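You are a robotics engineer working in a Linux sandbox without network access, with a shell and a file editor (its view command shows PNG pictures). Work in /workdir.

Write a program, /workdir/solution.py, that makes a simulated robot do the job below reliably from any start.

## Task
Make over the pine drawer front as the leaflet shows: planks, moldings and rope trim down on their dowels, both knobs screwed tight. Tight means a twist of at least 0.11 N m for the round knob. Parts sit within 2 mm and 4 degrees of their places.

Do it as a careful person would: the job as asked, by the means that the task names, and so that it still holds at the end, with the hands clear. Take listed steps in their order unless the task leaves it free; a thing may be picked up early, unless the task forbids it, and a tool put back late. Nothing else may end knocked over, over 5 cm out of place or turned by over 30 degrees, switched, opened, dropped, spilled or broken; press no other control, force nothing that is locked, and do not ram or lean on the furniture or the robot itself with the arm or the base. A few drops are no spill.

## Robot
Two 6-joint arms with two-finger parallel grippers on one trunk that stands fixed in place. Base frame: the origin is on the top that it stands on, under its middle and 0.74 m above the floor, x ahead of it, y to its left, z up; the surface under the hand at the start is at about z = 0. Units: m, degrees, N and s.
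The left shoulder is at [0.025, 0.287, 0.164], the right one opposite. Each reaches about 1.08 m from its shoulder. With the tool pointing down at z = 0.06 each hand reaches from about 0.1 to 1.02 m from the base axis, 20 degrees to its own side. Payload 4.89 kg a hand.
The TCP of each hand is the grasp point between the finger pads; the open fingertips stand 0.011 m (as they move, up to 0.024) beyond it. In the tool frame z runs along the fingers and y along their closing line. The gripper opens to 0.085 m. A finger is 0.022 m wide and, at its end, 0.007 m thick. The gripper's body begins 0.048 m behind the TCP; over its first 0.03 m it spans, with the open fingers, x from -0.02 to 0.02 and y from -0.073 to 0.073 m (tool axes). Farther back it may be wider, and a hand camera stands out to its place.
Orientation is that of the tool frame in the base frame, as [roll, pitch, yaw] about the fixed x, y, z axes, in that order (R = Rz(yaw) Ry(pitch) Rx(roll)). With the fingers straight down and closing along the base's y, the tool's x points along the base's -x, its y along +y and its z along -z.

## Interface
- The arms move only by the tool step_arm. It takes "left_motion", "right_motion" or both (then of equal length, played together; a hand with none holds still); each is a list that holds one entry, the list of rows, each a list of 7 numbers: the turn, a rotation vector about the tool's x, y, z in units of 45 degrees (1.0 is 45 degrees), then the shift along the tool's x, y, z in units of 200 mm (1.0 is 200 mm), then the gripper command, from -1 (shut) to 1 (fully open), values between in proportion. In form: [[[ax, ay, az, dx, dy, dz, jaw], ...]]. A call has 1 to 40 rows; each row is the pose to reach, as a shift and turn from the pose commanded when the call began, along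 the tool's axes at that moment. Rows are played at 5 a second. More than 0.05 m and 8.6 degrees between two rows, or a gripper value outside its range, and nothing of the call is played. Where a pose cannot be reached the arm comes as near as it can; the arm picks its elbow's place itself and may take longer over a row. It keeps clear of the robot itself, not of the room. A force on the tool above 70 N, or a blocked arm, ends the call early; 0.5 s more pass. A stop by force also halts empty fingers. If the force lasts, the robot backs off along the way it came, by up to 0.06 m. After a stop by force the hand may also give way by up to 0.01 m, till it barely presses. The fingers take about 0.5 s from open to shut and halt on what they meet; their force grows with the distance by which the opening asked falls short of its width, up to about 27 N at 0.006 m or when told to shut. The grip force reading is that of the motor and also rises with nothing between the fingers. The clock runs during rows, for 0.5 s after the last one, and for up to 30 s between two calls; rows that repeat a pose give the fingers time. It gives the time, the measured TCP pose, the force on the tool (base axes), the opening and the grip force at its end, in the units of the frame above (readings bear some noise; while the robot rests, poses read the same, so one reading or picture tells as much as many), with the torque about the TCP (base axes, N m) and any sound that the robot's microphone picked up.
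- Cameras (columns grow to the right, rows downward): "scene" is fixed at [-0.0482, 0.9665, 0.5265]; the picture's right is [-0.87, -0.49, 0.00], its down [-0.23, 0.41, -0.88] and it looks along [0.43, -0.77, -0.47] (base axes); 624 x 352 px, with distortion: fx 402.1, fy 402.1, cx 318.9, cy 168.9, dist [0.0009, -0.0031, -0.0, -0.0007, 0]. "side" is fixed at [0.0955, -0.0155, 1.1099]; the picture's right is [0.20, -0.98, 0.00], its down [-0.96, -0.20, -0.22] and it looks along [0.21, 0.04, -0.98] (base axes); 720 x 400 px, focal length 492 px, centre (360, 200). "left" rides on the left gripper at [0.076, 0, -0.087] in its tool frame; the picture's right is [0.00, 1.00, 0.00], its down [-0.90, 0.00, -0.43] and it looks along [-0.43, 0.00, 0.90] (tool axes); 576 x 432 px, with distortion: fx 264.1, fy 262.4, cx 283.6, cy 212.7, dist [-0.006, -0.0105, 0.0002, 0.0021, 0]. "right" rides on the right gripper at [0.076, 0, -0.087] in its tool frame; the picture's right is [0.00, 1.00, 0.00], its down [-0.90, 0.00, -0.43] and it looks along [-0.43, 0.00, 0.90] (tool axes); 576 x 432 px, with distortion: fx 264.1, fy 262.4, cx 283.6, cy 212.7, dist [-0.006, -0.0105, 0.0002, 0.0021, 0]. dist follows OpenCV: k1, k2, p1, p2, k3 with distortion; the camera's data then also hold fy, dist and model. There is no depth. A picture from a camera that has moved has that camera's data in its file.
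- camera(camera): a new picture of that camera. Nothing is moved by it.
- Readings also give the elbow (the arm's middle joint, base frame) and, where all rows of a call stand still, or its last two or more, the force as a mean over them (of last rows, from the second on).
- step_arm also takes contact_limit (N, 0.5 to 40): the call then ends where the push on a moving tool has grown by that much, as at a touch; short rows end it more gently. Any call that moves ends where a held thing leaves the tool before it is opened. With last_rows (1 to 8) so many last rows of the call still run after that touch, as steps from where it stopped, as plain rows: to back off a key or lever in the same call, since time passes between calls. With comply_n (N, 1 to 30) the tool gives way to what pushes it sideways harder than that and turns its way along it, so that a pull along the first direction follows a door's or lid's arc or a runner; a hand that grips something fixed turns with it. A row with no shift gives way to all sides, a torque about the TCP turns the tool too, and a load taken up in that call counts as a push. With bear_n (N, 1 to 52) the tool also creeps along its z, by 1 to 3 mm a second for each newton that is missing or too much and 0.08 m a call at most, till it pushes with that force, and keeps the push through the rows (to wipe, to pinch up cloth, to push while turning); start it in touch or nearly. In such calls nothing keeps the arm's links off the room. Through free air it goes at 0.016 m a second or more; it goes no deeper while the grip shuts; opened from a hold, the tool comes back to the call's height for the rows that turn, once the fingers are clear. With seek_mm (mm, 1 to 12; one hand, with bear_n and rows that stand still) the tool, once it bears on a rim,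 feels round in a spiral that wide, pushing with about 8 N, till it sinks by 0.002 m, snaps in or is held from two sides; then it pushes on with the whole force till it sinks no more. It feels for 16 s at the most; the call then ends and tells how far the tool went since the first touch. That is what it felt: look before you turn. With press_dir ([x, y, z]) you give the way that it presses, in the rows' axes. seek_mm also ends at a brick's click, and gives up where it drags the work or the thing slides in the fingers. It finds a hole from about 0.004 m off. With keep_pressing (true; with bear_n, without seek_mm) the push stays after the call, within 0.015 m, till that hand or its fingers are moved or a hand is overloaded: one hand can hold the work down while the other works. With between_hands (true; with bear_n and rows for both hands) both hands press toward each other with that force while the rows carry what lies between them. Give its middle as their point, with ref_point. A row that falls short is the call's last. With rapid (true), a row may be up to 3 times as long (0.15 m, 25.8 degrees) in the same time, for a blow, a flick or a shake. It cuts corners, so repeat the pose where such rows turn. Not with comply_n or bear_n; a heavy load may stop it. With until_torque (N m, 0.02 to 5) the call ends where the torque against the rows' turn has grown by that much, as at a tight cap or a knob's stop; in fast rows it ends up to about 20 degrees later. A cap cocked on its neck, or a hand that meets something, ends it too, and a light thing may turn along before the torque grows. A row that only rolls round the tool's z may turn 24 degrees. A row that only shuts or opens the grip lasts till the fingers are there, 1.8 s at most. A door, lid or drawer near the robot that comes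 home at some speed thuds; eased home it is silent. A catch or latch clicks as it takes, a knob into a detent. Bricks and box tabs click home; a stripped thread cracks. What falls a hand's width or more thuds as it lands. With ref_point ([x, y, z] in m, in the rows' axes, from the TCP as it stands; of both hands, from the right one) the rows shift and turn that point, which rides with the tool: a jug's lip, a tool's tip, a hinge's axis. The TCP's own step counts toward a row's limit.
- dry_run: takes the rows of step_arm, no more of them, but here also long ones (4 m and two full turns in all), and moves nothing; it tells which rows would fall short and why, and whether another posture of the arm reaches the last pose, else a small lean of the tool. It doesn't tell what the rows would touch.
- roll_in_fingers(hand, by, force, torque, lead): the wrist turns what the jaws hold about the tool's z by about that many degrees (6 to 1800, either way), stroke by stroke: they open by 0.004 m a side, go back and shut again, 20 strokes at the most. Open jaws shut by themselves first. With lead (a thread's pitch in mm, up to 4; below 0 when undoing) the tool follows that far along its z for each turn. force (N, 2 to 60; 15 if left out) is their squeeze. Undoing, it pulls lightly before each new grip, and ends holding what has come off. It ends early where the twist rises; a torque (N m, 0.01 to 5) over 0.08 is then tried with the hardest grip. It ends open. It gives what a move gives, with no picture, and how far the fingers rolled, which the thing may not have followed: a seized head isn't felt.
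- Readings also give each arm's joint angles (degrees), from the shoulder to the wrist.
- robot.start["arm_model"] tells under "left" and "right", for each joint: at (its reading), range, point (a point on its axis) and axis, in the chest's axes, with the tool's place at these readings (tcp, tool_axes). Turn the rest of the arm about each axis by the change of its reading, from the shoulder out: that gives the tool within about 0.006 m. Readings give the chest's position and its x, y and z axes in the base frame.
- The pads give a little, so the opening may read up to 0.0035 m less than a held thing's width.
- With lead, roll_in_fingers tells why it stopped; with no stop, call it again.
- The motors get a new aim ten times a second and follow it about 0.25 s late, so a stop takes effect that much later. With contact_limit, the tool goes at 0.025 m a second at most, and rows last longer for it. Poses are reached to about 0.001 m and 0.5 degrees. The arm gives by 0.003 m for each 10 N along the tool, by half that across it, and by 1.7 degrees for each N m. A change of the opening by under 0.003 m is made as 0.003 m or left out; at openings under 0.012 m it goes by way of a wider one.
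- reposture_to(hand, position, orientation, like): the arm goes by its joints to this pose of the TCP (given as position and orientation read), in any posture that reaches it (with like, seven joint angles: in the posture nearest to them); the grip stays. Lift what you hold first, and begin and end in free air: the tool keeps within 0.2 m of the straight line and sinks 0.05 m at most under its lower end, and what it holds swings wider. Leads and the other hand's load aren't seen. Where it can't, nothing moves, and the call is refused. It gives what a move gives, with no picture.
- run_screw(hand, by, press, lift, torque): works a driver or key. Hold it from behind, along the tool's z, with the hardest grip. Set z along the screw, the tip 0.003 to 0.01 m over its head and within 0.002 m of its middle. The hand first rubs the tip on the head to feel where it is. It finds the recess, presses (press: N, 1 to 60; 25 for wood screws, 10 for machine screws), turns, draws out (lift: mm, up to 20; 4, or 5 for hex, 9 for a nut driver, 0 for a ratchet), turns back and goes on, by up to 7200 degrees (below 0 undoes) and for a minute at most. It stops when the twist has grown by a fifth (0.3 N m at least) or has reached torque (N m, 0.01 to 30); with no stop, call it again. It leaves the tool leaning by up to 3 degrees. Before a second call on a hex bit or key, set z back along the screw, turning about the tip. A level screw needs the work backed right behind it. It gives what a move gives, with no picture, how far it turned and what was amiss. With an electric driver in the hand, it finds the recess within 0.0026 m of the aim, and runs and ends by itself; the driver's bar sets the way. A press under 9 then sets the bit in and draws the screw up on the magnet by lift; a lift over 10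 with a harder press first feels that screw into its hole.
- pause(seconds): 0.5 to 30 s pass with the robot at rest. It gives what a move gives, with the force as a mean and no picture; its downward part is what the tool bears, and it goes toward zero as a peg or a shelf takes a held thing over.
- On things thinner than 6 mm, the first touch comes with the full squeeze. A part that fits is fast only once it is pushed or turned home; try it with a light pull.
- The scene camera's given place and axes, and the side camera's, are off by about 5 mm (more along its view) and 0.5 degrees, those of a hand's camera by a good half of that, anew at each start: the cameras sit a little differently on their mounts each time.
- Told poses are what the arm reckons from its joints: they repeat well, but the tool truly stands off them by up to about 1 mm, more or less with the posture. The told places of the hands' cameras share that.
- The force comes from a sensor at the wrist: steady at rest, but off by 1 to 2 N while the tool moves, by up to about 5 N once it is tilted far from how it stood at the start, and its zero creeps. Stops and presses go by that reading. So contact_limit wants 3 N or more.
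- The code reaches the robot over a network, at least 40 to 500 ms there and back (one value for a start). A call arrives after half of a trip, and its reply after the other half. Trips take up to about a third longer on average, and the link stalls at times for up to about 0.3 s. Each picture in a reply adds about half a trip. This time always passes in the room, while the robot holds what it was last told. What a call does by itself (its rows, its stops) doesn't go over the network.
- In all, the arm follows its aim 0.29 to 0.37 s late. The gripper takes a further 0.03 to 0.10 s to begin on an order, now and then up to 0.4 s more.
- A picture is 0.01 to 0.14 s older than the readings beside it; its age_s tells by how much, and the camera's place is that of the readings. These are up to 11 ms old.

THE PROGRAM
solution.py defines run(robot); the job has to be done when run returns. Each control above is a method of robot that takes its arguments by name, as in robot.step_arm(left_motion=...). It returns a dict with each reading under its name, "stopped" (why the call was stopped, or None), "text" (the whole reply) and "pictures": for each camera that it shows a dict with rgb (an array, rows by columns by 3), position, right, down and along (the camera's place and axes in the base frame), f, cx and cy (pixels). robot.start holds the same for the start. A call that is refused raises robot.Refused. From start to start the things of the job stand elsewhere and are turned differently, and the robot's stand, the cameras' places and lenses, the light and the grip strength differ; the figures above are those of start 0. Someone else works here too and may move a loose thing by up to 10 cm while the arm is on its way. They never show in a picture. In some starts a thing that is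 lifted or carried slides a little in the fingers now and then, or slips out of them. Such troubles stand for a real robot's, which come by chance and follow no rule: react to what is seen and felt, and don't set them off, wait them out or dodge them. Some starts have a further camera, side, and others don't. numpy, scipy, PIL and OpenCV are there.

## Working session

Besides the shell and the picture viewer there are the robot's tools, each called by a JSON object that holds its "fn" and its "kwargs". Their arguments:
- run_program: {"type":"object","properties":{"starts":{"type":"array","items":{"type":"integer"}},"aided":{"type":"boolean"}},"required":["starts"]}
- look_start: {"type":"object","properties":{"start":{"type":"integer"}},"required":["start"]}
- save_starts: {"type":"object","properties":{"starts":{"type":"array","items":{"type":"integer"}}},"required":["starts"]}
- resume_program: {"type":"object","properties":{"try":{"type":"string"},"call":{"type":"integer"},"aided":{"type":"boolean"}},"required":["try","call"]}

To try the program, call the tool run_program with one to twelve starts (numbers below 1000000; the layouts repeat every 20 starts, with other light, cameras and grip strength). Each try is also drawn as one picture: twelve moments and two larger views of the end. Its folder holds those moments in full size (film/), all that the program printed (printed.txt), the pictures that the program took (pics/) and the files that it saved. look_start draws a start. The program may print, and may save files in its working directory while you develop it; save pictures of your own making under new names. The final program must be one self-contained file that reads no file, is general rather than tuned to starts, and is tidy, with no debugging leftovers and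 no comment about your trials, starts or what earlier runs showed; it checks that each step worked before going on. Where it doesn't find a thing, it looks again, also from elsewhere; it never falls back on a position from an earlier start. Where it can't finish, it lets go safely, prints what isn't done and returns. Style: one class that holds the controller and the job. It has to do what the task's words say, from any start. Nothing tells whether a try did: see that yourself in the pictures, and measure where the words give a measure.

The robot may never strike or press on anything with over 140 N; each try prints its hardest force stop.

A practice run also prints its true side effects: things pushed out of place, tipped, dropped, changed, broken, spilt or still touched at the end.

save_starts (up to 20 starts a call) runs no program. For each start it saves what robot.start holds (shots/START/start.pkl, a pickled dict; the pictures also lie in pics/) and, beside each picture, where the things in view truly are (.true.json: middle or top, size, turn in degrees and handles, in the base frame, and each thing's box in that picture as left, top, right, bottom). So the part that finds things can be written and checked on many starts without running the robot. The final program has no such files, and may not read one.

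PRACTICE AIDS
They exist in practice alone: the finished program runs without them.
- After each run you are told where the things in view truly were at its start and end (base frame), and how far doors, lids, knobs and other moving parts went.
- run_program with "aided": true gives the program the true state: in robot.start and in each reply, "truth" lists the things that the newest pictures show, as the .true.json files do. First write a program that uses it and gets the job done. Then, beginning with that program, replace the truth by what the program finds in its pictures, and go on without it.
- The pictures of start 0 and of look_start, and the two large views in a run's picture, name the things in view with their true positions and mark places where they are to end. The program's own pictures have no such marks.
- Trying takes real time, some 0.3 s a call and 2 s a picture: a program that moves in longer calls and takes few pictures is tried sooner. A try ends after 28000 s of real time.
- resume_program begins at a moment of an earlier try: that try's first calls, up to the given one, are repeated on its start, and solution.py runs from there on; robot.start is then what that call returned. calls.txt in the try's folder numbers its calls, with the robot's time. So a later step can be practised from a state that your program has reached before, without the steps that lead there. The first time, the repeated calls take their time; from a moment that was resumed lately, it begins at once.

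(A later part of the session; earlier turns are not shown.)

```bash
cd /workdir/dev; sed -n 1,420p b_job.py
```

```text
# ---------------------------------------------------------------- the arms

DOWN = np.diag([-1.0, 1.0, -1.0, 1.0])   # from a hand's pose to its tool frame
SIDES = {'left': 1, 'right': -1}
BASES = {'left': (0.06, 0.42), 'right': (0.06, -0.42)}
PARKED = {'left': (0.50, 0.30, 0.56, 0, 0, 0), 'right': (0.50, -0.32, 0.55, 0, 0, 0)}
OPEN = 0.085
CAMERA = 0.076   # how far a hand's camera stands behind its TCP
CLEAR = 0.11     # a TCP this high passes over all that is on the board
CARRY = 0.062    # height of a carried part's underside

SURVEYS = [   # (x, y on the hand's own side, z) of the pictures that chart the board
    [(0.46, 0.36, 0.25), (0.46, 0.10, 0.25), (0.30, 0.10, 0.25), (0.30, 0.36, 0.25)],
    [(0.52, 0.37, 0.31), (0.52, 0.18, 0.31), (0.40, 0.03, 0.28), (0.28, 0.18, 0.28), (0.31, 0.37, 0.28)],
]
SIGHTINGS = [   # (x, y, z, pitch, yaw) over the drawer front, to calibrate a camera
    (0.05, 0, 0.165, 25, 0), (0.02, -0.1, 0.095, 0, 0), (0, -0.07, 0.095, 0, 90),
    (0, 0.07, 0.095, 0, -90), (0.02, 0.1, 0.095, 0, 0),
]
AROUND = [(-1, -1), (-1, 0.1), (-1, 1), (1, 1), (1, -0.1), (1, -1)]   # views of a part, along and across it
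LEAFLET = 0.175  # farther than this beyond the board's middle, the leaflet slopes up
WALL = 0.62      # how far to the right of the board's middle the wall stands
LEAN = 48        # how far a hand may lean at the board
PROBES = [(0, 0), (0.0017, 0), (-0.0017, 0), (0, 0.0013), (0, -0.0013), (0.0034, 0), (-0.0034, 0)]
TIGHT = 0.18     # N m, with a margin over the 0.11 that is asked for
ATTEMPTS = 12


def raised(pose):
    return at_height(pose, max(pose[2], CLEAR))


def heading(hand, pose):
    """The yaw at which the wrist is in the middle of its range, with the hand at this place."""
    reach = np.subtract(pose[:2], BASES[hand])
    return math.degrees(math.atan2(reach[1], reach[0]) + SIDES[hand] * math.asin(0.133 / max(np.hypot(*reach), 0.14)))


def facing(hand, pose, either_way=False):
    """The pose, or also its like turned end for end, with the yaw at which the wrist is turned least."""
    middle = heading(hand, pose)
    if either_way and abs(wrap(pose[5] - middle)) > 90:
        pose = end_for_end(pose)
    return np.r_[pose[:5], middle + wrap(pose[5] - middle)]


def rightmost(hand, pose):
    """The least y that a forearm's axis reaches, with the hand pointing down at this place."""
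    reach, rise = math.sqrt(math.dist(pose[:2], BASES[hand]) ** 2 - 0.133 ** 2) - 0.1, pose[2] + 0.078
    span = math.hypot(reach, rise)
    elbow = 0.425 * math.sin(math.atan2(reach, rise) - math.acos(min((0.0269 + span ** 2) / (0.85 * span), 1)))
    return BASES[hand][1] + min(each * math.sin(math.radians(heading(hand, pose))) for each in (elbow, reach))


class Makeover:
    """Controls the hands, one at a time, and does the job. A check that fails raises RuntimeError."""

    def __init__(self, robot):
        self.robot, self.reading = robot, robot.start
        self.told = {hand: np.linalg.inv(self.tool(hand)) @ camera_frame(robot.start['pictures'][hand])
                     for hand in SIDES}
        self.mounts = {}      # calibrated camera mounts
        self.hand = 'right'   # the hand at work
        self.aim, self.openings = self.where(), dict.fromkeys(SIDES, OPEN)
        self.board = self.front = self.bare = None
        self.middle = np.array([0.4, 0.08])   # of the board; till it is seen, where the wall would be nearest
        self.loose = None     # charted parts; None while the chart is out of date
        self.load = None      # the part in the hand
        self.doubted = np.zeros(2)
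        self.surveys = 0
        self.missed = self.lost = self.relaid = 0   # grips, searches and layings flat that came in a row
        self.seated = []

    # ------------------------------------------------------------ moving

    def tool(self, hand):
        return matrix(np.r_[self.reading[hand + '_position'], self.reading[hand + '_orientation']])

    def where(self):
        return facing(self.hand, pose_of(self.tool(self.hand) @ DOWN))

    def gape(self):
        return self.reading[self.hand + '_opening']

    def can_go(self, pose, hand=None):
        """Whether a hand reaches this place clear of the arms' bases, and with its forearm clear of the wall."""
        hand = hand or self.hand
        return (min(math.dist(pose[:2], base) for base in BASES.values()) > max(0.258 - 0.33 * pose[2], 0.2)
                and math.dist(pose[:2], BASES[hand]) < 0.92 - 0.3 * pose[2]
                and min(rightmost(hand, raised(pose)), pose[1] - 0.06) > self.middle[1] - WALL + 0.056)

    def eased(self, pose):
        """The pose, moved toward the far side of the board's middle till the hand can go there."""
        way = np.linspace(pose, np.r_[self.middle + [0.1, 0], pose[2:]], 60)
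        return next(filter(self.can_go, way), way[-1])

    def move(self, *stops, opening=None, step=0.035, rest=1, **guard):
        """Goes through these poses and rests for some rows. With a contact_limit, tells whether it touched."""
        if opening is not None:
            self.openings[self.hand] = opening
        path = [self.aim]
        for stop in stops:
            change = np.subtract(stop, path[-1])
            count = math.ceil(max(np.linalg.norm(change[:3]) / step, np.linalg.norm(change[3:]) / 7) - 0.01)
            path += list(np.linspace(path[-1], stop, count + 1)[1:])
        path = path[1:] + [path[-1]] * max(rest, len(path) == 1)
        for first in range(0, len(path), 22):
            back = np.linalg.inv(matrix(self.aim) @ DOWN)
            frames = [back @ matrix(pose) @ DOWN for pose in path[first:first + 22]]
            rows = [np.r_[Rotation.from_matrix(frame[:3, :3]).as_rotvec(degrees=True) / 45, frame[:3, 3] / 0.2,
                          2 * self.openings[self.hand] / OPEN - 1].tolist() for frame in frames]
            self.reading = self.robot.step_arm(**{self.hand + '_motion': [rows]}, **guard)
            self.aim = path[first + len(rows) - 1]
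            if self.reading['stopped']:
                self.aim = self.where()
                if guard and 'as much as was asked' in self.reading['stopped']:
                    return True
                raise RuntimeError(self.reading['stopped'])
        error = self.where() - self.aim
        if np.linalg.norm(error[:3]) > 0.006 or np.abs(error[3:]).max() > 3:
            self.aim = self.where()
        elif stops and not guard:
            self.aim = self.aim + 0.3 * error   # learns the arm's steady offset
        return False

    def settle(self, pose):
        """Goes to a pose exactly; a small hop frees the joints from sticking."""
        self.move(pose)
        for _ in range(4):
            error = self.where() - pose
            if np.linalg.norm(error[:3]) > 0.006 or np.abs(error[3:]).max() > 3:
                raise RuntimeError('the hand did not get to its goal')
            if np.abs(error[:2]).max() < 0.0003 and np.abs(error[3:]).max() < 0.16:
                return
            self.aim = self.aim + 0.5 * error
            self.move(shifted(pose, z=0.003), pose)

    def touch(self, *stops, force=4.5, step=0.002):
        """Goes slowly through these poses till it meets something, and gives the TCP's height."""
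        self.move(*stops, step=step, rest=0, contact_limit=force)
        return self.where()[2]

    def travel(self, pose, **options):
        """Goes to a pose over the top of things, and round the places where the arm has no room."""
        start, end = raised(self.aim), raised(pose)
        between = np.linspace(start, end, 2 + int(math.dist(start[:3], end[:3]) / 0.035))[1:-1]
        self.move(start, *map(self.eased, between), end, pose, **options)

    def change_hands(self):
        self.hand = 'left' if self.hand == 'right' else 'right'
        self.aim = self.where()

    def use(self, hand):
        if hand != self.hand:
            self.travel(PARKED[self.hand])
            self.change_hands()

    def bring(self, pose):
        """Carries the load to a pose, turning it over the middle of the board, away from the leaflet."""
        offset, middle = self.load.held[0], self.middle[0]
        start, end = [shifted(at_height(each, max(self.aim[2], pose[2])), offset) for each in (self.aim, pose)]
        turning = np.linspace(np.r_[middle, start[1:]], np.r_[middle, end[1:]], 2 + int(abs(offset) / 0.03))
        self.move(*[self.eased(shifted(each, -offset)) for each in (start, *turning, end)], pose, rest=2)

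    # ------------------------------------------------------------ looking

    def look(self, pose=None):
        """A view from where the hand is, or from as near this pose as the arm and the leaning leaflet allow."""
        if pose is not None:
            height = max(pose[2], 0.085 + 1.55 * (pose[0] - self.middle[0] - LEAFLET))
            self.travel(self.eased(at_height(pose, height)), opening=OPEN, rest=2)
        picture = self.robot.camera(camera=self.hand)['pictures'][self.hand]
        return make_view(picture, self.hand, self.tool(self.hand), self.mounts.get(self.hand, self.told[self.hand]),
                         self.gape())

    def seated_at(self, place):
        return compose(self.front, place.pose)

    def outward(self, place):
        return np.r_[matrix(self.front)[:3, :3] @ place.outward, 0, 0, 0]

    def wanted(self):
        """Names of the parts that are not yet in their places."""
        return [place.name for place in PLACES[len(self.seated):]]

    def known(self):
        """Tints and bodies of the parts that are in their places."""
        return [(place.kind.tint, body) for place in self.seated
                for body in bodies_at(place.kind, self.seated_at(place))]

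    def off_board(self, point):
        return gap(self.board.pose, self.board.length, self.board.width, point)

    def off_front(self, point):
        return gap(self.front, FRONT.length, FRONT.width, point)

    def room_at(self, pose):
        """How much of the board round this spot is bare."""
        return self.bare[np.linalg.norm(GRID - pose[:2], axis=2) < 0.014].sum()

    def survey(self):
        """Charts the board with both hands, and finds the drawer front and the loose parts."""
        views = []
        for hand in sorted(SIDES, key=lambda each: each != self.hand):
            self.use(hand)
            views += [self.look([x, 0.03 + SIDES[hand] * y, z, 0, 0, 0]) for x, y, z in SURVEYS[self.surveys % 2]]
        self.surveys += 1
        self.board = find_board(views) or self.board
        if self.board is None:
            raise RuntimeError('the work board is not seen')
        self.middle = self.board.pose[:2]
        tints = chart(views, BOARD_TOP + FACE + 0.006 * bool(self.seated))
        solid = tints['pine'] + bool(self.seated) * (tints['plank'] + tints['grey'])
        fronts = find_footprints({BOARD_TOP: solid * ~self.board.foreign}, FRONT.length, FRONT.width, 1)
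        if not fronts:
            raise RuntimeError('the drawer front is not seen')
        guess = fronts[0][1]
        if self.front is None:
            self.calibrate(guess)
            for view in views:
                view.camera = view.tool @ self.mounts[view.hand]
        else:
            self.front = np.r_[guess[:5], self.front[5] + wrap(guess[5] - self.front[5], 180)]
            self.measure_front(views, 0.01, (10, 6, 3, 2))
        self.take_stock(views)

    def calibrate(self, guess):
        """Finds which way round the bare drawer front lies and, by it, how the cameras sit on the hands."""
        across = np.r_[guess[:2], 0, 0, 0, wrap(guess[5] + 90, 180)]
        for hand in sorted(SIDES.keys() - self.mounts.keys(), key=lambda each: each != self.hand):
            self.use(hand)
            fits = [fit_bare_front(self.look(shifted(across, x, y, z, 0, pitch, yaw)), guess)
                    for x, y, z, pitch, yaw in SIGHTINGS]
            mount, guess, share = fit_mount(fits, self.told[hand])
            if share < 0.7:
                raise RuntimeError('the pictures of the drawer front do not agree')
            self.mounts[hand] = mount
        fit = fit_bare_front(self.look(shifted(across, 0.02, 0, 0.15)), guess)
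        if fit.pins < 3:
            raise RuntimeError("the drawer front's dowels are not seen")
        self.front = level(at_height(fit.pose, BOARD_TOP))

    def measure_front(self, views, spread=0.003, reaches=(8, 4, 2), hiders=()):
        """Brings the drawer front's pose up to date, by its outline and its free pins."""
        bodies = FRONT.bodies + [body for place in self.seated for body in bodies_at(place.kind, place.pose)]
        fit = fit_pose(views, self.front, bodies, (spread, spread, 0, 0, 0, 300 * spread), reaches, ALL_PINS, hiders)
        if fit.share < 0.5 or fit.doubt[:2].max() > 0.001:
            raise RuntimeError('the drawer front is not where it was')
        self.front = fit.pose

    def take_stock(self, views):
        """Lists what may be loose parts, also on top of the drawer front, and charts the bare board."""
        charts = {z: chart(views, z + 0.011, self.known()) for z in BOARD_TOP + np.array([0, FACE, FACE + 0.015])}
        unexplained = 1.0 * ~self.board.foreign
        self.loose = []
        for names, length, width in FAMILIES:
            kind = KINDS[names[-1]]
            count = sum(name in names for name in self.wanted())
            layers = {z: tints[kind.tint] * unexplained * (1 if z == BOARD_TOP else self.off_front(GRID) < 0.1)
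                      for z, tints in charts.items()}
            spare = (1 + self.lost) * bool(count)
            for rank, (score, pose) in enumerate(find_footprints(layers, length, width, count + spare)):
                pose[2] = BOARD_TOP if self.off_front(pose) > 0 else max(pose[2], BOARD_TOP + FACE)
                self.loose.append(SimpleNamespace(names=names, name=name_of(views, pose, names), pose=pose,
                                                  score=score))
                if score > CLEARLY and rank < count and self.lost % 3 < 2:   # small parts in a row may look like one
                    unexplained[gap(pose, kind.length, kind.width, GRID) < 0.002] = 0
        ground = cv2.blur(charts[BOARD_TOP]['board'] + charts[BOARD_TOP]['table'], (3, 3))
        self.bare = (ground > 0.5) & (self.off_front(GRID) > 0)

    def inspect(self, charted):
        """Measures a charted part from above and from both sides; gives None if it isn't there."""
        over = facing(self.hand, at_height(charted.pose, CLEAR), either_way=True)
        reach = max(KINDS[charted.name].length / 2 - 0.03, 0.05)
        views = [self.look(shifted(over, CAMERA + x * reach, y * 0.11)) for x, y in AROUND]
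        ground = BOARD_TOP if self.off_board(charted.pose) < -0.012 else 0.0
        names = [name for name in charted.names if name in self.wanted()]
        return identify(views, charted.pose, names, self.known(), ground)

    def find(self, name):
        """Measures charted parts, the likeliest first, till one is of this kind or has to be laid flat."""
        def promise(charted):
            in_the_way = self.off_front(charted.pose) < 0.01 and charted.score > CLEARLY
            return charted.score + 0.5 * (charted.name == name) + in_the_way
        for charted in sorted((each for each in self.loose if name in each.names), key=promise, reverse=True):
            handy = self.can_go(at_height(charted.pose, 0.035), 'right')
            self.use('right' if handy and charted.pose[1] < self.middle[1] + 0.12 else 'left')
            part = self.inspect(charted)
            if part and (part.name == name or not part.flat):
                self.loose, self.lost = [other for other in self.loose if other is not charted], 0
                return part
        self.lost += 1
        raise RuntimeError(f'no {name} is found')

    # ------------------------------------------------------------ picking up

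    def knob_grip(self, part):
        """Where to grip a knob's head, the width there, and how far short of that the hand may stop."""
        head, axis = backed(part.pose, 0.026)[:3], matrix(part.pose)[:3, 2]
        if axis[2] > 0.8:
            def room(yaw):
                return min(self.room_at(shifted(np.r_[head, 0, 0, yaw], y=side * 0.034)) for side in (-1, 1))
            pose = facing(self.hand, np.r_[head, 0, 0, max(range(0, 180, 15), key=room)], either_way=True)
        else:   # leaning toward the head, the hand has less far to swing to stand the knob up
            yaw = math.degrees(math.atan2(-axis[1], -axis[0])) if axis[2] > -0.9 else 0
            pose = facing(self.hand, np.r_[head, 0, 0, yaw])
            wrist = shifted(pose, -0.14)
            pose[4] = -30 * (wrist[0] < self.middle[0] + LEAFLET and self.can_go(wrist))
        return backed(pose, fingertip(part.kind.width) - 0.006), part.kind.width, 0.005

    def bar_grip(self, part, goal, along):
        """Where to grip a bar, so that the wrist can turn it to the goal; else as knob_grip."""
        kind = part.kind
        pose = facing(self.hand, middle_of(kind, part.pose) * [1, 1, 1, 0, 1, 1], either_way=True)
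        if kind.mitred and part.flat:
            def strain(grip):
                return max(abs(wrap(each[5] + grip[5] - part.pose[5] - heading(self.hand, each)))
                           for each in (part.pose, goal))
            pose = min(pose, end_for_end(pose), key=strain)
        pose = compose(pose, [along * (kind.length - 2 * kind.mitred * kind.width), 0, 0, 0, 0, 0])
        corners = np.vstack(bodies_at(kind, relative(pose, part.pose)))
        low, high = corners.min(0), corners.max(0)
        width, tips = max(high[1] - low[1], kind.width), low[2] + (kind.grip if part.flat else 0.002)
        if self.relaid % 2 and not part.flat:   # still askew: it may be the upper of two that were moved as one
            tips = max(tips, -0.002)
        for place in self.seated:   # the fingers stay above a seated part that lies between them
            seat = self.seated_at(place)
            if gap(seat, place.kind.length, place.kind.width, pose) < width / 2 + 0.002 and not part.flat:
                tips = max(tips, seat[2] + place.kind.height + 0.002 - pose[2])
        grip = compose(pose, [0, (low[1] + high[1]) / 2, tips + fingertip(width), 0, 0, 0])
        return facing(self.hand, grip), width, max(high[2] - 0.004 - tips, 0.001)

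    def grips(self, part, goal):
        """The grips to try in turn: how far to open beyond the part's width, and the rest as knob_grip."""
        if not part.kind.span:
            return [(spare, *self.knob_grip(part)) for spare in (0.012, 0.005)]
        middles, ends = [[grip for grip in (self.bar_grip(part, goal, along) for along in choice)
                          if self.can_go(grip[0])] for choice in ((0, 0.07, -0.07), (0.42, -0.42))]
        return [(spare, *grip) for grip in middles[:1] for spare in (0.012, 0.005)] + [(0.012, *grip) for grip in ends]

    def straddle(self, part, goal):
        """Gets the open fingers down on both sides of a part; tells whether by the usual grip."""
        for spare, pose, width, slack in self.grips(part, goal)[self.missed:]:
            self.travel(backed(pose, 0.045), opening=width + spare)
            probe = backed(pose, fingertip(width + spare) - fingertip(width))   # as deep as the shut fingers go
            self.touch(probe, step=0.005)
            short = relative(probe, self.where())[2]
            if short < slack:
                self.settle(backed(pose, max(short - 0.0005, 0)))
                self.check_unmoved(part)
                return math.dist(pose[:2], part.pose[:2]) < 0.03 and short < 0.003
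            self.move(backed(self.aim, 0.005))
            self.check_unmoved(part)
        self.shove(part)
        raise RuntimeError(f'the fingers had no room beside the {part.name}')

    def check_unmoved(self, part):
        """A last look before the fingers shut. A place that was measured twice alike is trusted."""
        if not part.flat or math.dist(self.doubted, part.pose[:2]) < 0.002:
            return
        spread = (0, 0.004, 0, 0, 0, 2) if part.kind.span else (0.004, 0.004, 0, 0, 0, 0)
        fit = fit_pose([self.look()], part.pose, part.kind.bodies, spread, (16, 8, 4, 2))
        swing = math.radians(fit.change[5]) * part.kind.length / 2
        if fit.share < 0.4 or np.abs([*fit.change[:2], swing]).max() > 0.0015:
            self.doubted = part.pose[:2]
            raise RuntimeError(f'the {part.name} has moved')

    def shove(self, part):
        """Pushes a part lengthwise with the shut fingers, if it can away from the middle of the drawer front."""
        self.missed = 0
        middle = level(middle_of(part.kind, part.pose))
        x, y = np.sign(relative(middle, self.front)[:2])
        if not self.can_go(shifted(middle, x * (part.kind.length / 2 + 0.02), z=0.02)):
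            x = -x
        corners = np.vstack(bodies_at(part.kind, relative(middle, part.pose)))
        end = corners[corners[:, 0] * x > 0]
        start = shifted(middle, x * (np.abs(end[:, 0]).max() + 0.018), -y * 0.008, end[:, 2].min() + 0.004)
        finish = shifted(start, -x * 0.075)
        start, finish = [backed(facing(self.hand, np.r_[each[:5], start[5]], True), fingertip(0))
                         for each in (start, finish)]
        if not self.can_go(start):
            return
        self.travel(shifted(start, z=0.045), opening=0)
        height = self.touch(start, step=0.005) + 0.002
        self.move(at_height(start, height))
        self.touch(np.r_[finish[:2], height, start[3:]], force=3.5, step=0.005)
        self.move(shifted(self.aim, z=0.03))

    def pick(self, part, goal):
        """Takes a part and lifts it; tells whether it is held as it has to be for fitting."""
        usual = self.straddle(part, goal)
        self.missed += 1
        self.move(opening=0 if part.kind.span else part.kind.width - 0.003, rest=4)
        self.note_grasp(part, part.pose, part.otherwise)
        if self.gape() < (0.007 if part.kind.span else part.kind.width - 0.0022):
            self.let_go()
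            raise RuntimeError(f'the {part.name} is not gripped well')
        if self.move(shifted(self.aim, z=0.012), step=0.003, rest=0, contact_limit=6):
            self.let_go()
            raise RuntimeError(f'the {part.name} is stuck')
        height = max(CARRY, self.load_corners(self.aim)[:, 2].min() + 0.02)
        self.move(self.carrying(self.aim, height), step=0.02, rest=2)
        if np.sort(np.vstack(bodies_at(part.kind, part.pose))[:, 2])[3] < BOARD_TOP + 0.004:   # nothing lay under it
            self.bare |= gap(middle_of(part.kind, part.pose), part.kind.length, part.kind.width, GRID) < 0.006
        self.missed = 0
        return usual and part.flat and matrix(part.held)[2, 2] > 0.9 and self.misfit(part.held) < 0.002

    def note_grasp(self, part, *poses):
        """Notes how a part sits in the fingers, which square it up; their gape tells which of the poses it had."""
        def squared(pose):
            middle = relative(self.where(), middle_of(part.kind, pose)) * [1, 0, 1, 1, 1, 1]
            axis = matrix(middle)[:3, 2]
            lean = math.degrees(math.atan2(axis[0], axis[2])) * (not part.flat)
            middle[3:] = 90 * np.round(middle[3:] / 90) if part.kind.span else (0, lean, 0)
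            return backed(middle, -part.kind.height / 2)
        self.load = part
        part.held = min(map(squared, poses), key=self.misfit)
```

```bash
cd /workdir/dev; sed -n 420,675p b_job.py
```

```text
    def misfit(self, held):
        """How far the fingers' gape is from the width of the load, if it were held like this."""
        return abs(self.gape() + 0.0003 - np.ptp(np.vstack(bodies_at(self.load.kind, held))[:, 1]))

    def load_corners(self, pose):
        """Corners of the load, with the hand at this pose."""
        return np.vstack(bodies_at(self.load.kind, compose(pose, self.load.held)))

    def carrying(self, pose, height=CARRY):
        """This pose of the hand, raised or lowered till the load's lowest corner is at this height."""
        return shifted(pose, z=height - self.load_corners(pose)[:, 2].min())

    def holding(self, pose):
        """The hand's pose that puts its load at this pose."""
        hand = pose_of(matrix(pose) @ np.linalg.inv(matrix(self.load.held)))
        if not self.load.kind.mitred and abs(wrap(hand[5] - heading(self.hand, pose))) > 90:
            hand = pose_of(matrix(end_for_end(pose)) @ np.linalg.inv(matrix(self.load.held)))
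        return facing(self.hand, hand)

    def let_go(self):
        self.move(opening=min(max(self.gape(), 0.006) + 0.009, OPEN), rest=3)
        self.load = None
        self.move(backed(self.aim, 0.03))

    # ------------------------------------------------------------ righting a part

    def hand_over(self):
        """Passes the bar to the other hand, which takes it by its other two faces: a quarter turn toward upright."""
        part, side = self.load, SIDES[self.hand]
        corners = self.load_corners(np.zeros(6))
        width, height = np.ptp(corners, axis=0)[1:]
        meeting = np.r_[self.middle, CLEAR, 0, 0, 25 * side]
        giving = backed(shifted(meeting, roll=-45 * side), -corners[:, 2].min() - height / 2)
        taking = backed(shifted(meeting, -0.05, roll=45 * side),
                        fingertip(height) + max(0.005 - width / 2, width / 2 - 0.014))

        def uprightness(pose):
            return round(matrix(relative(taking, compose(pose, part.held)))[2, 2])
        giving = facing(self.hand, max(giving, end_for_end(giving), key=uprightness))
        self.bring(level(giving))
        self.move(giving)
        bar = compose(self.where(), part.held)
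        self.change_hands()
        taken = self.attempt(lambda: self.take_over(taking, height), 'handing over')
        if taken:
            self.note_grasp(part, bar)
            self.change_hands()
        try:
            self.move(opening=self.gape() + 0.016 if taken else OPEN, rest=3)
            self.move(backed(self.aim, 0.1))
            self.travel(PARKED[self.hand])
        finally:
            self.change_hands()
        self.move(level(self.aim), rest=2)
        if not taken:
            raise RuntimeError(f'the {part.name} was not handed over')

    def take_over(self, pose, width):
        self.move(backed(pose, 0.08), opening=width + 0.02)
        if self.move(pose, step=0.005, contact_limit=5):
            raise RuntimeError('a finger met the part')
        self.move(opening=0, rest=4)
        if abs(self.gape() - width) > 0.004:
            raise RuntimeError('the part is not between the fingers')

    def turn_upright(self):
        """Hands a bar that is held by its middle to and fro till its underside is down."""
        if self.load.kind.span and abs(self.load.held[0]) < 0.01:
            for _ in range(2):
                if matrix(self.load.held)[2, 2] < 0.5 and self.misfit(self.load.held) < 0.002:
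                    self.hand_over()

    def lay_aside(self):
        """Lays the load down on a free spot; the hand leans to stand a knob up."""
        part, side = self.load, SIDES[self.hand]
        lean = 0 if part.kind.span else float(np.clip(-part.held[4], -LEAN, LEAN))
        near = self.middle + [0, side * 0.26] if abs(lean) > 15 else self.aim

        def laying(spot):
            spot = facing(self.hand, spot, either_way=True)
            if abs(lean) > 15:
                spot[5] = heading(self.hand, spot) - 90 * side * np.sign(lean)
            pose = self.carrying(shifted(spot, pitch=lean), BOARD_TOP)
            return np.r_[pose[:2] + spot[:2] - middle_of(part.kind, compose(pose, part.held))[:2], pose[2:]]
        self.bare &= self.off_front(GRID) > 0
        spots = filter(self.can_go, free_spots(self.bare, self.board, part.kind, near))
        pose = next(filter(self.can_go, map(laying, spots)))
        self.bring(self.carrying(level(pose), CARRY + 0.02))
        self.move(self.carrying(pose))
        self.touch(self.carrying(pose, BOARD_TOP - 0.01), force=4, step=0.004)
        self.let_go()

    # ------------------------------------------------------------ fitting a part

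    def lower_onto_pins(self, place, goal, entry):
        """Lowers the load till it is less than entry above its seat, feeling round for the holes if need be."""
        tips, outward = FACE + place.pin[2][1] - place.pose[2], self.outward(place)
        probes = [shifted(goal, x, y) for x, y in PROBES]
        if entry > tips:   # it is let go above its pins, so only its neighbour can be in the way
            tips, probes = entry - 0.0015, [goal + step * outward for step in (0, 0.0008, 0.0016)]
        for pose in probes:
            self.move(at_height(self.aim, max(self.aim[2], goal[2] + tips + 0.011)))
            self.settle(shifted(pose, z=tips + 0.011) + 0.003 * outward)
            if self.touch(shifted(pose, z=tips + 0.0015), shifted(pose, z=-0.002)) < goal[2] + entry:
                return
            if place.kind.span and self.touch(shifted(pose, z=-0.003), force=12) < goal[2] + entry:
                return
        raise RuntimeError(f'the {place.name} does not go onto its pins')

    def viewpoint(self, place, pose):
        """This pose of the hand, moved to where its camera sees the place's pins and the drawer front's end."""
        extent = FRONT.width if place.outward[0] else FRONT.length
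        return shifted(pose, 0.1 - extent / 2) - 0.04 * self.outward(place)

    def check_level(self):
        """A bar that droops, or hangs to one side of the fingers, cannot be set on its pins."""
        fit = fit_pose([self.look()], compose(self.where(), self.load.held), self.load.kind.bodies,
                       (0, 0.001, 0.002, 0, 4, 1))
        if abs(fit.change[4]) > 3.5:
            raise RuntimeError(f'the {self.load.name} hangs askew')

    def set_bar(self, place):
        """Sets the bar in the hand on its pins, and lets go."""
        self.check_level()
        self.bring(self.viewpoint(place, self.carrying(self.holding(self.seated_at(place)))))
        self.measure_front([self.look()], hiders=[self.load_corners(self.where())])
        goal = self.holding(self.seated_at(place))
        self.move(at_height(goal, self.aim[2]))
        self.lower_onto_pins(place, goal, place.kind.entry)
        self.let_go()

    def set_knob(self, place):
        """Stands the knob in the hand on its stud; gives the hand's pose there."""
        stud = np.r_[self.seated_at(place)[:5], heading(self.hand, self.seated_at(place))]
        self.bring(shifted(self.holding(stud), 0.04, z=0.045))
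        self.move(shifted(self.holding(stud), 0.04, z=0.02), rest=2)
        view = self.look()
        pixel, match = find_pin(view, matrix(at_height(stud, BOARD_TOP + FACE)), STUD, 6)
        if match < 0.6:
            raise RuntimeError('the stud is not where it was')
        stud[:2] = on_plane(view, pixel, BOARD_TOP + FACE + STUD[2][1])[:2]
        goal = self.holding(stud)
        beside = goal + np.r_[matrix(self.front)[:3, 0] * 0.025, 0, 0, 0]
        self.move(at_height(beside, self.aim[2]), shifted(beside, z=0.008))
        height = self.touch(shifted(beside, z=-0.009))
        if height < goal[2] - 0.007:
            raise RuntimeError('the knob has slid in the fingers')
        self.lower_onto_pins(place, at_height(goal, height), 0.0071)
        return at_height(goal, self.aim[2])

    def screw_tight(self, place, pose):
        """Screws the knob under the hand home, and lets go."""
        knob = place.kind
        self.load, self.openings[self.hand] = None, knob.width + 0.014
        for _ in range(7):
            self.reading = self.robot.roll_in_fingers(hand=self.hand, by=720, force=20, torque=TIGHT, lead=1.0)
            self.aim = self.where()
            if self.reading['stopped']:
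                break
            self.settle(at_height(pose, self.seated_at(place)[2] + knob.grip + fingertip(knob.width)))
        tight = 'torque asked for' in (self.reading['stopped'] or '')
        self.move(shifted(self.aim, z=0.04))
        if not tight:
            raise RuntimeError('the knob did not come tight')

    def press_home(self, place):
        """Presses on a part with the shut fingers, and checks that its top is where it belongs."""
        top = shifted(facing(self.hand, self.seated_at(place), either_way=True), z=place.kind.height + fingertip(0))
        reach = place.kind.span + 0.035 * (place.name == 'drilled plank')
        self.travel(shifted(top, -reach, z=0.035), opening=0)
        for _ in range(2):
            heights = []
            for x in sorted({-reach, reach}):
                self.move(at_height(self.aim, top[2] + 0.035), shifted(top, x, z=0.035), shifted(top, x, z=0.02))
                heights.append(self.touch(shifted(top, x, z=-0.007), force=12 if reach else 5) - top[2])
            if np.abs(heights).max() < 0.0018:
                return self.move(shifted(self.aim, z=0.03))
            if reach and min(heights) > 0.004:   # a bar that stands on its pins may drop if it is rubbed to and fro
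                self.move(*[shifted(self.aim, x, y, -0.001) for x, y in PROBES], step=0.001)
        self.move(shifted(self.aim, z=0.03))
        raise RuntimeError(f'the {place.name} is not down')

    # ------------------------------------------------------------ the job

    def fetch_and_fit(self, place):
        part, goal = self.find(place.name), self.seated_at(place)
        miss = relative(goal, part.pose)
        if not part.kind.span and np.hypot(*miss[:2]) < 0.004 and matrix(miss)[2, 2] > 0.9:
            pose = self.knob_grip(SimpleNamespace(kind=part.kind, pose=shifted(goal, z=0.003)))[0]
            self.travel(pose, opening=part.kind.width + 0.012)
            self.screw_tight(place, pose)
        elif not self.pick(part, goal):
            self.relaid += 1
            self.turn_upright()
            raise RuntimeError(f'the {place.name} lay askew and is laid flat first')
        elif part.kind.span:
            self.set_bar(place)
        else:
            self.screw_tight(place, self.set_knob(place))
        self.relaid = 0
        self.press_home(place)

    def fill(self, place):
        """Gets a part into this place and checks it. A bar that already lies there may only need pressing."""
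        if self.loose is None:
            self.survey()
        goal = self.seated_at(place)
        there = place.kind.span and any(place.name in each.names and math.dist(each.pose[:2], goal[:2]) < 0.008
                                        for each in self.loose)
        if not (there and self.attempt(lambda: self.press_home(place), place.name)):
            self.fetch_and_fit(place)
        self.seated.append(place)
        above = shifted(facing(self.hand, at_height(self.front, CLEAR), either_way=True), -0.06)
        if not self.attempt(lambda: self.measure_front([self.look(above)]), place.name):
            self.loose = None

    def attempt(self, step, name):
        """Tells whether a step passed its checks."""
        try:
            step()
        except (RuntimeError, self.robot.Refused) as trouble:
            print(f'{name}: {trouble}')
            return False
        return True

    def recover(self):
        """Frees the hands and raises them; the board is then charted anew."""
        self.loose = None
        if self.load and self.gape() > 0.007 and 'left the tool' not in (self.reading['stopped'] or ''):
            self.attempt(self.lay_aside, 'laying aside')
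        for _ in SIDES:
            self.attempt(self.withdraw, 'withdrawing')
            self.change_hands()

    def withdraw(self):
        if self.load or self.gape() > self.openings[self.hand] + 0.0015:
            self.let_go()
        if math.dist(self.aim[:3], PARKED[self.hand][:3]) > 0.02:
            self.travel(PARKED[self.hand])

    def run(self):
        self.recover()
        for place in PLACES:
            for _ in range(ATTEMPTS):
                if self.attempt(lambda: self.fill(place), place.name):
                    break
                self.recover()
            else:
                break
        self.attempt(self.withdraw, 'withdrawing')
        print('Not done: ' + ', '.join(self.wanted()) if self.wanted() else 'The drawer front is made over.')


def run(robot):
    Makeover(robot).run()
```

```bash
cd /workdir/dev; sed -n 334,416p a_vision.py; cat c_log.py; cat ex14.py; cat res.sh; cat rep.sh; cat t24.py; cat t37.py; cat t36.py; ls ../runs | tail -30
```

```text
              for ramp in (np.float32(1), xs - width / 2, ys - height / 2)[:1 if label == 3 else 3]]
    shades = [cv2.resize(cv2.GaussianBlur(shade, (0, 0), 0.6 * zoom), (width, height), interpolation=cv2.INTER_AREA)
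              for shade in shades]
    near = cv2.dilate(cv2.resize(labels, (width, height), interpolation=cv2.INTER_NEAREST),
                      cv2.getStructuringElement(cv2.MORPH_ELLIPSE, (5, 5))) > 0
    pixels = np.argwhere(near)[:, ::-1] + low
    with_pin = np.linalg.qr(np.array([shade[near] for shade in shades], float).T)[0]
    without = np.linalg.qr(np.c_[np.ones(len(pixels)), pixels - pixels.mean(0)])[0]
    shift = np.zeros(2)
    for span, step in ((reach, 1.0), (0.75, 0.25), (0.2, 0.1)):
        grid = np.arange(-span, span + 1e-6, step)
        shifts = np.stack(np.meshgrid(grid, grid), -1).reshape(-1, 2) + shift
        seen = sample(view.image, pixels[None] + shifts[:, None], cv2.INTER_CUBIC).astype(float).transpose(0, 2, 1)
        total = (seen ** 2).sum((1, 2))
        left_over = [total - ((seen @ basis) ** 2).sum((1, 2)) for basis in (with_pin, without)]
        match = 1 - left_over[0] / (left_over[1] + 1)
        shift = shifts[np.argmax(match)]
    return project(view, carry(frame, [0, 0, shape[2][1]])) + shift, match.max()


def observe(view, frame, bodies, pins, hiders, reach):
    """Measures the outline of convex bodies, and the pins that ride on the same frame.

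    Each row holds a point of the frame, the pixel where it was seen, the direction in which that
    pixel counts, a weight (0: not found) and what it is: a side (0), an end (-1, 1) or a pin (2).
    With pins, the bodies are the drawer front's, and only upper edges against the board count.
    """
    hidden = view.gripper | cover(view, hiders, 3)
    rows = [np.zeros((0, 9))]
    for index, corners in enumerate(bodies):
        points, at, normals, runs = outline(view, corners, frame)
        keep = in_sight(hidden, at)
        if keep.any() and len(bodies) > 1:
            others = [carry(frame, body) for other, body in enumerate(bodies) if other != index]
            keep &= in_sight(cover(view, others, 1), at + 2 * normals)
        if pins:
            keep &= points[:, 2] > corners[:, 2].min() + 0.7 * np.ptp(corners[:, 2])
        if keep.any():
            offset, strength, on_board = find_edges(view, at[keep], normals[keep], reach)
            weight = np.where(strength > 0.018, np.minimum(strength / 0.05, 1), 0)
            end = np.sign(points[keep, 0]) * (np.abs(runs[keep, 0]) < 0.9)
            found = np.c_[points[keep], at[keep] + offset[:, None] * normals[keep], normals[keep], weight, end]
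            rows.append(found[on_board] if pins else found)
    for foot, shape in pins if reach <= 4 else ():
        pin = frame @ matrix(np.r_[foot, 0, 0, 0])
        around = project(view, carry(pin, np.vstack([ring(0.004, height, 6) for _, height in shape])))
        taller = [carry(frame, body) for body in bodies if body[:, 2].max() > FACE + shape[0][1] + 0.002]
        if in_sight(hidden, around, 4).all() and in_sight(cover(view, taller), around).all():
            pixel, match = find_pin(view, pin, shape, reach)
            rows += [np.r_[foot + [0, 0, shape[2][1]], pixel, way, 12 * (match > 0.75), 2][None] for way in np.eye(2)]
    return np.vstack(rows)


def misses(view, frame, rows):
    return ((project(view, carry(frame, rows[:, :3])) - rows[:, 3:5]) * rows[:, 5:7]).sum(1)


def robust_solve(residuals, start, spread, weights, scales):
    """Least squares that sheds outliers; spread is how far each value may stray from zero (0: fixed)."""
    values = np.array(start, float)
    free = np.flatnonzero(spread)
    unit = np.asarray(spread, float)[free]
    for scale in scales:
        error = residuals(values)
        slopes = np.array([(residuals(values + np.eye(len(values))[k] * u * 1e-3) - error) / 1e-3
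                           for k, u in zip(free, unit)]).T
        weight = weights / (1 + (error / scale) ** 2) ** 2
        normal = slopes.T @ (slopes * weight[:, None]) + np.eye(len(free))
        values[free] -= unit * np.linalg.solve(normal, slopes.T @ (error * weight) + values[free] / unit)
    doubt = np.zeros(len(values))
    doubt[free] = unit * np.sqrt(np.diag(np.linalg.inv(normal)))
    return values, doubt


def fit_pose(views, guess, bodies, spread, reaches=(12, 6, 3, 2), pins=(), hiders=()):
    """Refines a pose so that the thing's outline and pins fall where the pictures show them.

    Gives the pose, its change from the guess and its doubt (both along the guess's level axes), the
    share of the outline that fits, that share at the worse end, and how many pins fit.
    """
    change, spread = np.zeros(7), np.r_[spread, 0.7]   # the last value is how many pixels thinner it looks
    for reach in reaches:
        frame = matrix(shifted(guess, *change[:6]))


# ======================= development logging (not part of the final program)
import pickle as _pickle, time as _time, traceback as _tb
_L = open('log.txt', 'w'); _SHOTS = []; _J = [None]; _FITS = []; _IDS = []
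def _mm(p): return np.round(np.asarray(p, float) * [1e3, 1e3, 1e3, 1, 1, 1], 1).tolist()
def _log(*a):
    print('[%.0f]' % _J[0].reading['time'], *a, file=_L, flush=True)
def _wrap(name, after=None):
    f = getattr(Makeover, name)
    def g(self, *a, **k):
        if after is None: _log('>', name, *[getattr(x, 'name', x if isinstance(x, str) else '') for x in a], 'call', self.robot.calls)
        try: r = f(self, *a, **k)
        except RuntimeError as e:
            if not getattr(e, 'told', 0): e.told = 1; _log('  !!', name, e)
            raise
        if after: after(self, r, *a, **k)
        return r
    setattr(Makeover, name, g)
for _n in 'survey calibrate find pick check_unmoved shove check_level set_bar set_knob screw_tight press_home lay_aside hand_over take_over recover let_go'.split():
    _wrap(_n)
def _after_touch(self, r, *stops, **k):
    h = self.hand; R = self.reading
    _log('  touch', 'above end %.1f' % ((r - stops[-1][2]) * 1e3), 'stopped' if R['stopped'] else 'free', _mm(self.where()), 'off', _mm(self.where() - stops[-1])[:2], R[h + '_wrist_force'], R[h + '_opening'])
_wrap('touch', _after_touch)
_wrap('take_stock', lambda self, r, v: [_log('  stock', c.name, _mm(c.pose), '%.2f' % c.score) for c in self.loose])
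_wrap('note_grasp', lambda self, r, part, *pose: _log('  held', _mm(part.held), self.gape()))
_wrap('measure_front', lambda self, r, *a, **k: None)
def _truth(p):
    T = [t for s in _SHOTS[-6:] for t in s['truth'] or () if 'front' not in t['name']]
    if not T: return None
    t = min(T[::-1], key=lambda t: math.dist(t['centre'][:2], p[:2])); return t['name'], t['centre'], t['yaw'], t['tilt']
_id = identify
def identify(views, guess, names, known, supported):
    r = _id(views, guess, names, known, supported); t = _truth(r.pose if r else guess)
    _log('  identified', [v.n for v in views], r and (r.name, _mm(middle_of(r.kind, r.pose)), 'flat' if r.flat else 'ASKEW'), 'truth', t)
    _IDS.append(dict(views=[v.n for v in views], args=(guess, names, known, supported), truth=t, got=r and (r.name, r.pose, r.flat)))
    if r: _FITS.append(dict(views=[v.n for v in views], bodies=r.kind.bodies, pose=r.pose))
    return r
_sp = search_pose
def search_pose(views, guess, kind, known, ground):
    r = _sp(views, guess, kind, known, ground); _log('  search %.0f' % r[0], _mm(middle_of(kind, r[1]))); return r
_fit = fit_pose
def fit_pose(views, guess, bodies, spread, *a, **k):
    f = _fit(views, guess, bodies, spread, *a, **k)
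    _log('  fit', [getattr(v, 'n', -1) for v in views], 'chg', _mm(f.change), 'doubt', _mm(f.doubt)[:3], 'share %.2f ends %.2f pins %d' % (f.share, f.ends, f.pins), 'bias %.2f' % getattr(f, 'bias', 0))
    _FITS.append(dict(views=[getattr(v, 'n', -1) for v in views], guess=guess, bodies=bodies, spread=spread, a=a, k=k, pose=f.pose))
    return f
_fm = fit_mount
def fit_mount(fits, told):
    r = _fm(fits, told); _log('  mount', _mm(pose_of(np.linalg.inv(told) @ r[0])), _mm(r[1]), r[2]); return r
_look = Makeover.look
def _look2(self, *a, **k):
    v = _look(self, *a, **k); v.n = len(_SHOTS) - 1
    _SHOTS[-1].update(hand=self.hand, mount=self.mounts.get(self.hand, self.told[self.hand]), read={k: x for k, x in self.reading.items() if k not in ('pictures', 'text', 'truth')}, seated=len(self.seated), front=self.front)
    return v
Makeover.look = _look2
DROP = {}   # name -> how many test drops
class _Robot:
    def __init__(self, r):
        self.r = r; self.start = r.start; self.Refused = r.Refused; self.calls = 0; self.drop = False
        self.rng = np.random.default_rng(sum(int(p['rgb'].sum()) for p in r.start.get('pictures', {}).values()))
    def camera(self, camera):
        self.calls += 1
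        o = self.r.camera(camera=camera); p = dict(o['pictures'][camera]); p['png'] = cv2.imencode('.png', p.pop('rgb'))[1]
        _SHOTS.append(dict(pic=p, truth=o.get('truth'), call=self.calls)); return o
    def step_arm(self, **k):
        self.calls += 1
        if self.drop:
            self.drop = False; key = next(x for x in k if x.endswith('_motion')); rows = k[key][0]
            rows = rows[:self.rng.integers(2, len(rows) + 1)]; w = self.width + 0.012
            rows = rows[:-1] + [rows[-1][:6] + [2 * w / OPEN - 1]] * 3
            o = dict(self.r.step_arm(**{key: [rows]})); o['stopped'] = 'test drop: the held thing left the tool'; return o
        o = self.r.step_arm(**k)
        for l in o['text'].split('\n'):
            if any(w in l for w in ('sound', 'thud', 'click', 'crack', 'short by', 'heard')): _log('  text', self.calls, l[:200])
        return o
    def roll_in_fingers(self, **k):
        self.calls += 1
        o = self.r.roll_in_fingers(**k); h = k['hand']
        _log('  roll', self.calls, o['stopped'], o.get('fingers rolled'), o[h + '_position'], o[h + '_opening'], [l for l in o['text'].split('\n') if 'sound' in l or 'crack' in l]); return o
_bring = Makeover.bring
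def _bring2(self, pose):
    import sys
    if sys._getframe(1).f_code.co_name in ('set_bar', 'set_knob'):
        key = len(self.seated)
        if DROP.get(key, 0) > self.robot.rng.random():
            DROP[key] -= 1; self.robot.drop = True; self.robot.width = self.gape()
    return _bring(self, pose)
Makeover.bring = _bring2
def _save(): _pickle.dump((_SHOTS, _FITS), open('shots.pkl', 'wb')); _pickle.dump(_IDS, open('ids.pkl', 'wb'))
def run(robot):
    R = _Robot(robot); j = _J[0] = Makeover(R)
    _f = j.fill
    def fill(place):
        _log('=== fill', place.name, 'call', R.calls, 'shot', len(_SHOTS)); _f(place)
    j.fill = fill
    try: j.run()
    finally: _save()
def resumed(R, run, call):
    S, _ = _pickle.load(open('/workdir/runs/%s/shots.pkl' % run, 'rb'))
    S = [s for s in S if 'hand' in s]
    st = dict(R.start); st['pictures'] = {h: R.r.camera(camera=h)['pictures'][h] for h in SIDES}; R.start = st
    j = _J[0] = Makeover(R); R.calls = call + 2
    nxt = next(s for s in S if s['call'] > call); before = [s for s in S if s['call'] <= call]
    for s in before: j.mounts[s['hand']] = s['mount']
    j.front = nxt['front']; j.seated = list(PLACES[:nxt['seated']]); j.hand = before[-1]['hand']; j.aim = j.where()
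    return j

_lop = Makeover.lower_onto_pins
_MISS = [1]
def _lop2(self, place, goal, entry):
    if place.name == 'rope trim' and _MISS[0]:
        _MISS[0] -= 1
        a = self.robot.rng.choice([-1, 1]) * self.robot.rng.uniform(0.002, 0.004)
        goal = shifted(goal, a); _log('  injected miss %.1f' % (a * 1e3))
    return _lop(self, place, goal, entry)
Makeover.lower_onto_pins = _lop2
#!/bin/bash
cd /workdir/dev; ./mk.sh; cat ex11.py >> ../solution.py; echo "RUN, CALL = '$1', $2" >> ../solution.py
#!/bin/bash
# condensed story of a run's log
grep -E "!!|identified|shove|hand_over|held|=== fill" /workdir/runs/$1/log.txt | sed -e 's/; the commanded.*//' -e 's/identified \[\([0-9]*\)[^]]*\]/id \1/' -e "s/'//g" -e 's/\.0\b//g' | grep -v "flat) truth.*, 0)$" | cut -c1-${2:-190}
from dbg2 import *
import sys,glob
# re-run identify on logged non-flat cases
for a in sys.argv[1:]:
    run,_,sel=a.partition(':'); S,F=load(run); I=pickle.load(open(f'/workdir/runs/{run}/ids.pkl','rb'))
    for r in I:
        if (sel and str(r['views'][0]) not in sel.split(',')) or (not sel and r['got'] and r['got'][2] and r['truth'][3]==0): continue
        g,names,known,gr=r['args']
        if gr is True or gr is False or isinstance(gr,np.bool_): gr=BOARD_TOP*bool(gr)
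        t0=time.time(); p=identify([view_of(S[i]) for i in r['views']],g,names,known,gr)
        print(run,r['views'][0],p and (p.name,np.round(mm(middle_of(p.kind,p.pose)),1).tolist(),'tilt %.0f'%np.degrees(np.arccos(matrix(p.pose)[2,2])),bool(p.flat)),'truth',r['truth'],'%.0fs'%(time.time()-t0))
from dbg2 import *
import sys
S,F=load('035_start62')
last=None
for i,s in enumerate(S[:70]):
    T=[(t['name'][:5],t['centre'],t['yaw'],t['tilt']) for t in s['truth'] or () if 'dark' in t['name']]
    if T and T!=last: print(i,s['call'],s['read']['time'],s['hand'],T); last=T
for i in range(305,311): print(i,S[i]['call'],S[i]['hand'],S[i]['read'][S[i]['hand']+'_position'],S[i]['read'][S[i]['hand']+'_orientation'])
ims=[]
for a,b in ((65,73),(97,107)):
    V=[view_of(s) for s in S[a:b]]; B=find_board(V); T=chart(V,0.02)
    im=np.dstack([T['grey'],T['board']*0.5+T['grey'],T['plank']])*255; im[B.foreign]=im[B.foreign]*0.5+[100,0,0]
    ims.append(np.uint8(np.clip(im,0,255))[::-1,::-1])
S,F=load('035_start87')
for i in (102,104):
    v=view_of(S[i]); o=tints_in(v); ims.append(cv2.resize(np.uint8(np.dstack([o[...,4],o[...,2],o[...,3]])*255)[::-1,::-1],ims[0].shape[1::-1]))
sheet(ims,2,sc=1.3)
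from dbg2 import *
import sys
ims=[]
for a in sys.argv[3:]:
    run,idx=a.split(':'); S,F=load(run)
    for i in idx.split(','):
        ims.append(draw(view_of(S[int(i)]),k=1,mask=False,gain=1.4,text=f'{run} {i}'))
sheet(ims,int(sys.argv[1]),sc=float(sys.argv[2]))
029_start107
029_start108
029_start109
030_start101
031_start110
031_start111
031_start112
031_start113
031_start114
031_start115
031_start116
031_start117
031_start118
031_start119
032_start117
033_start61
033_start64
033_start67
033_start73
033_start75
033_start78
034_start67
035_start60
035_start62
035_start70
035_start72
035_start76
035_start77
035_start87
035_start93
```

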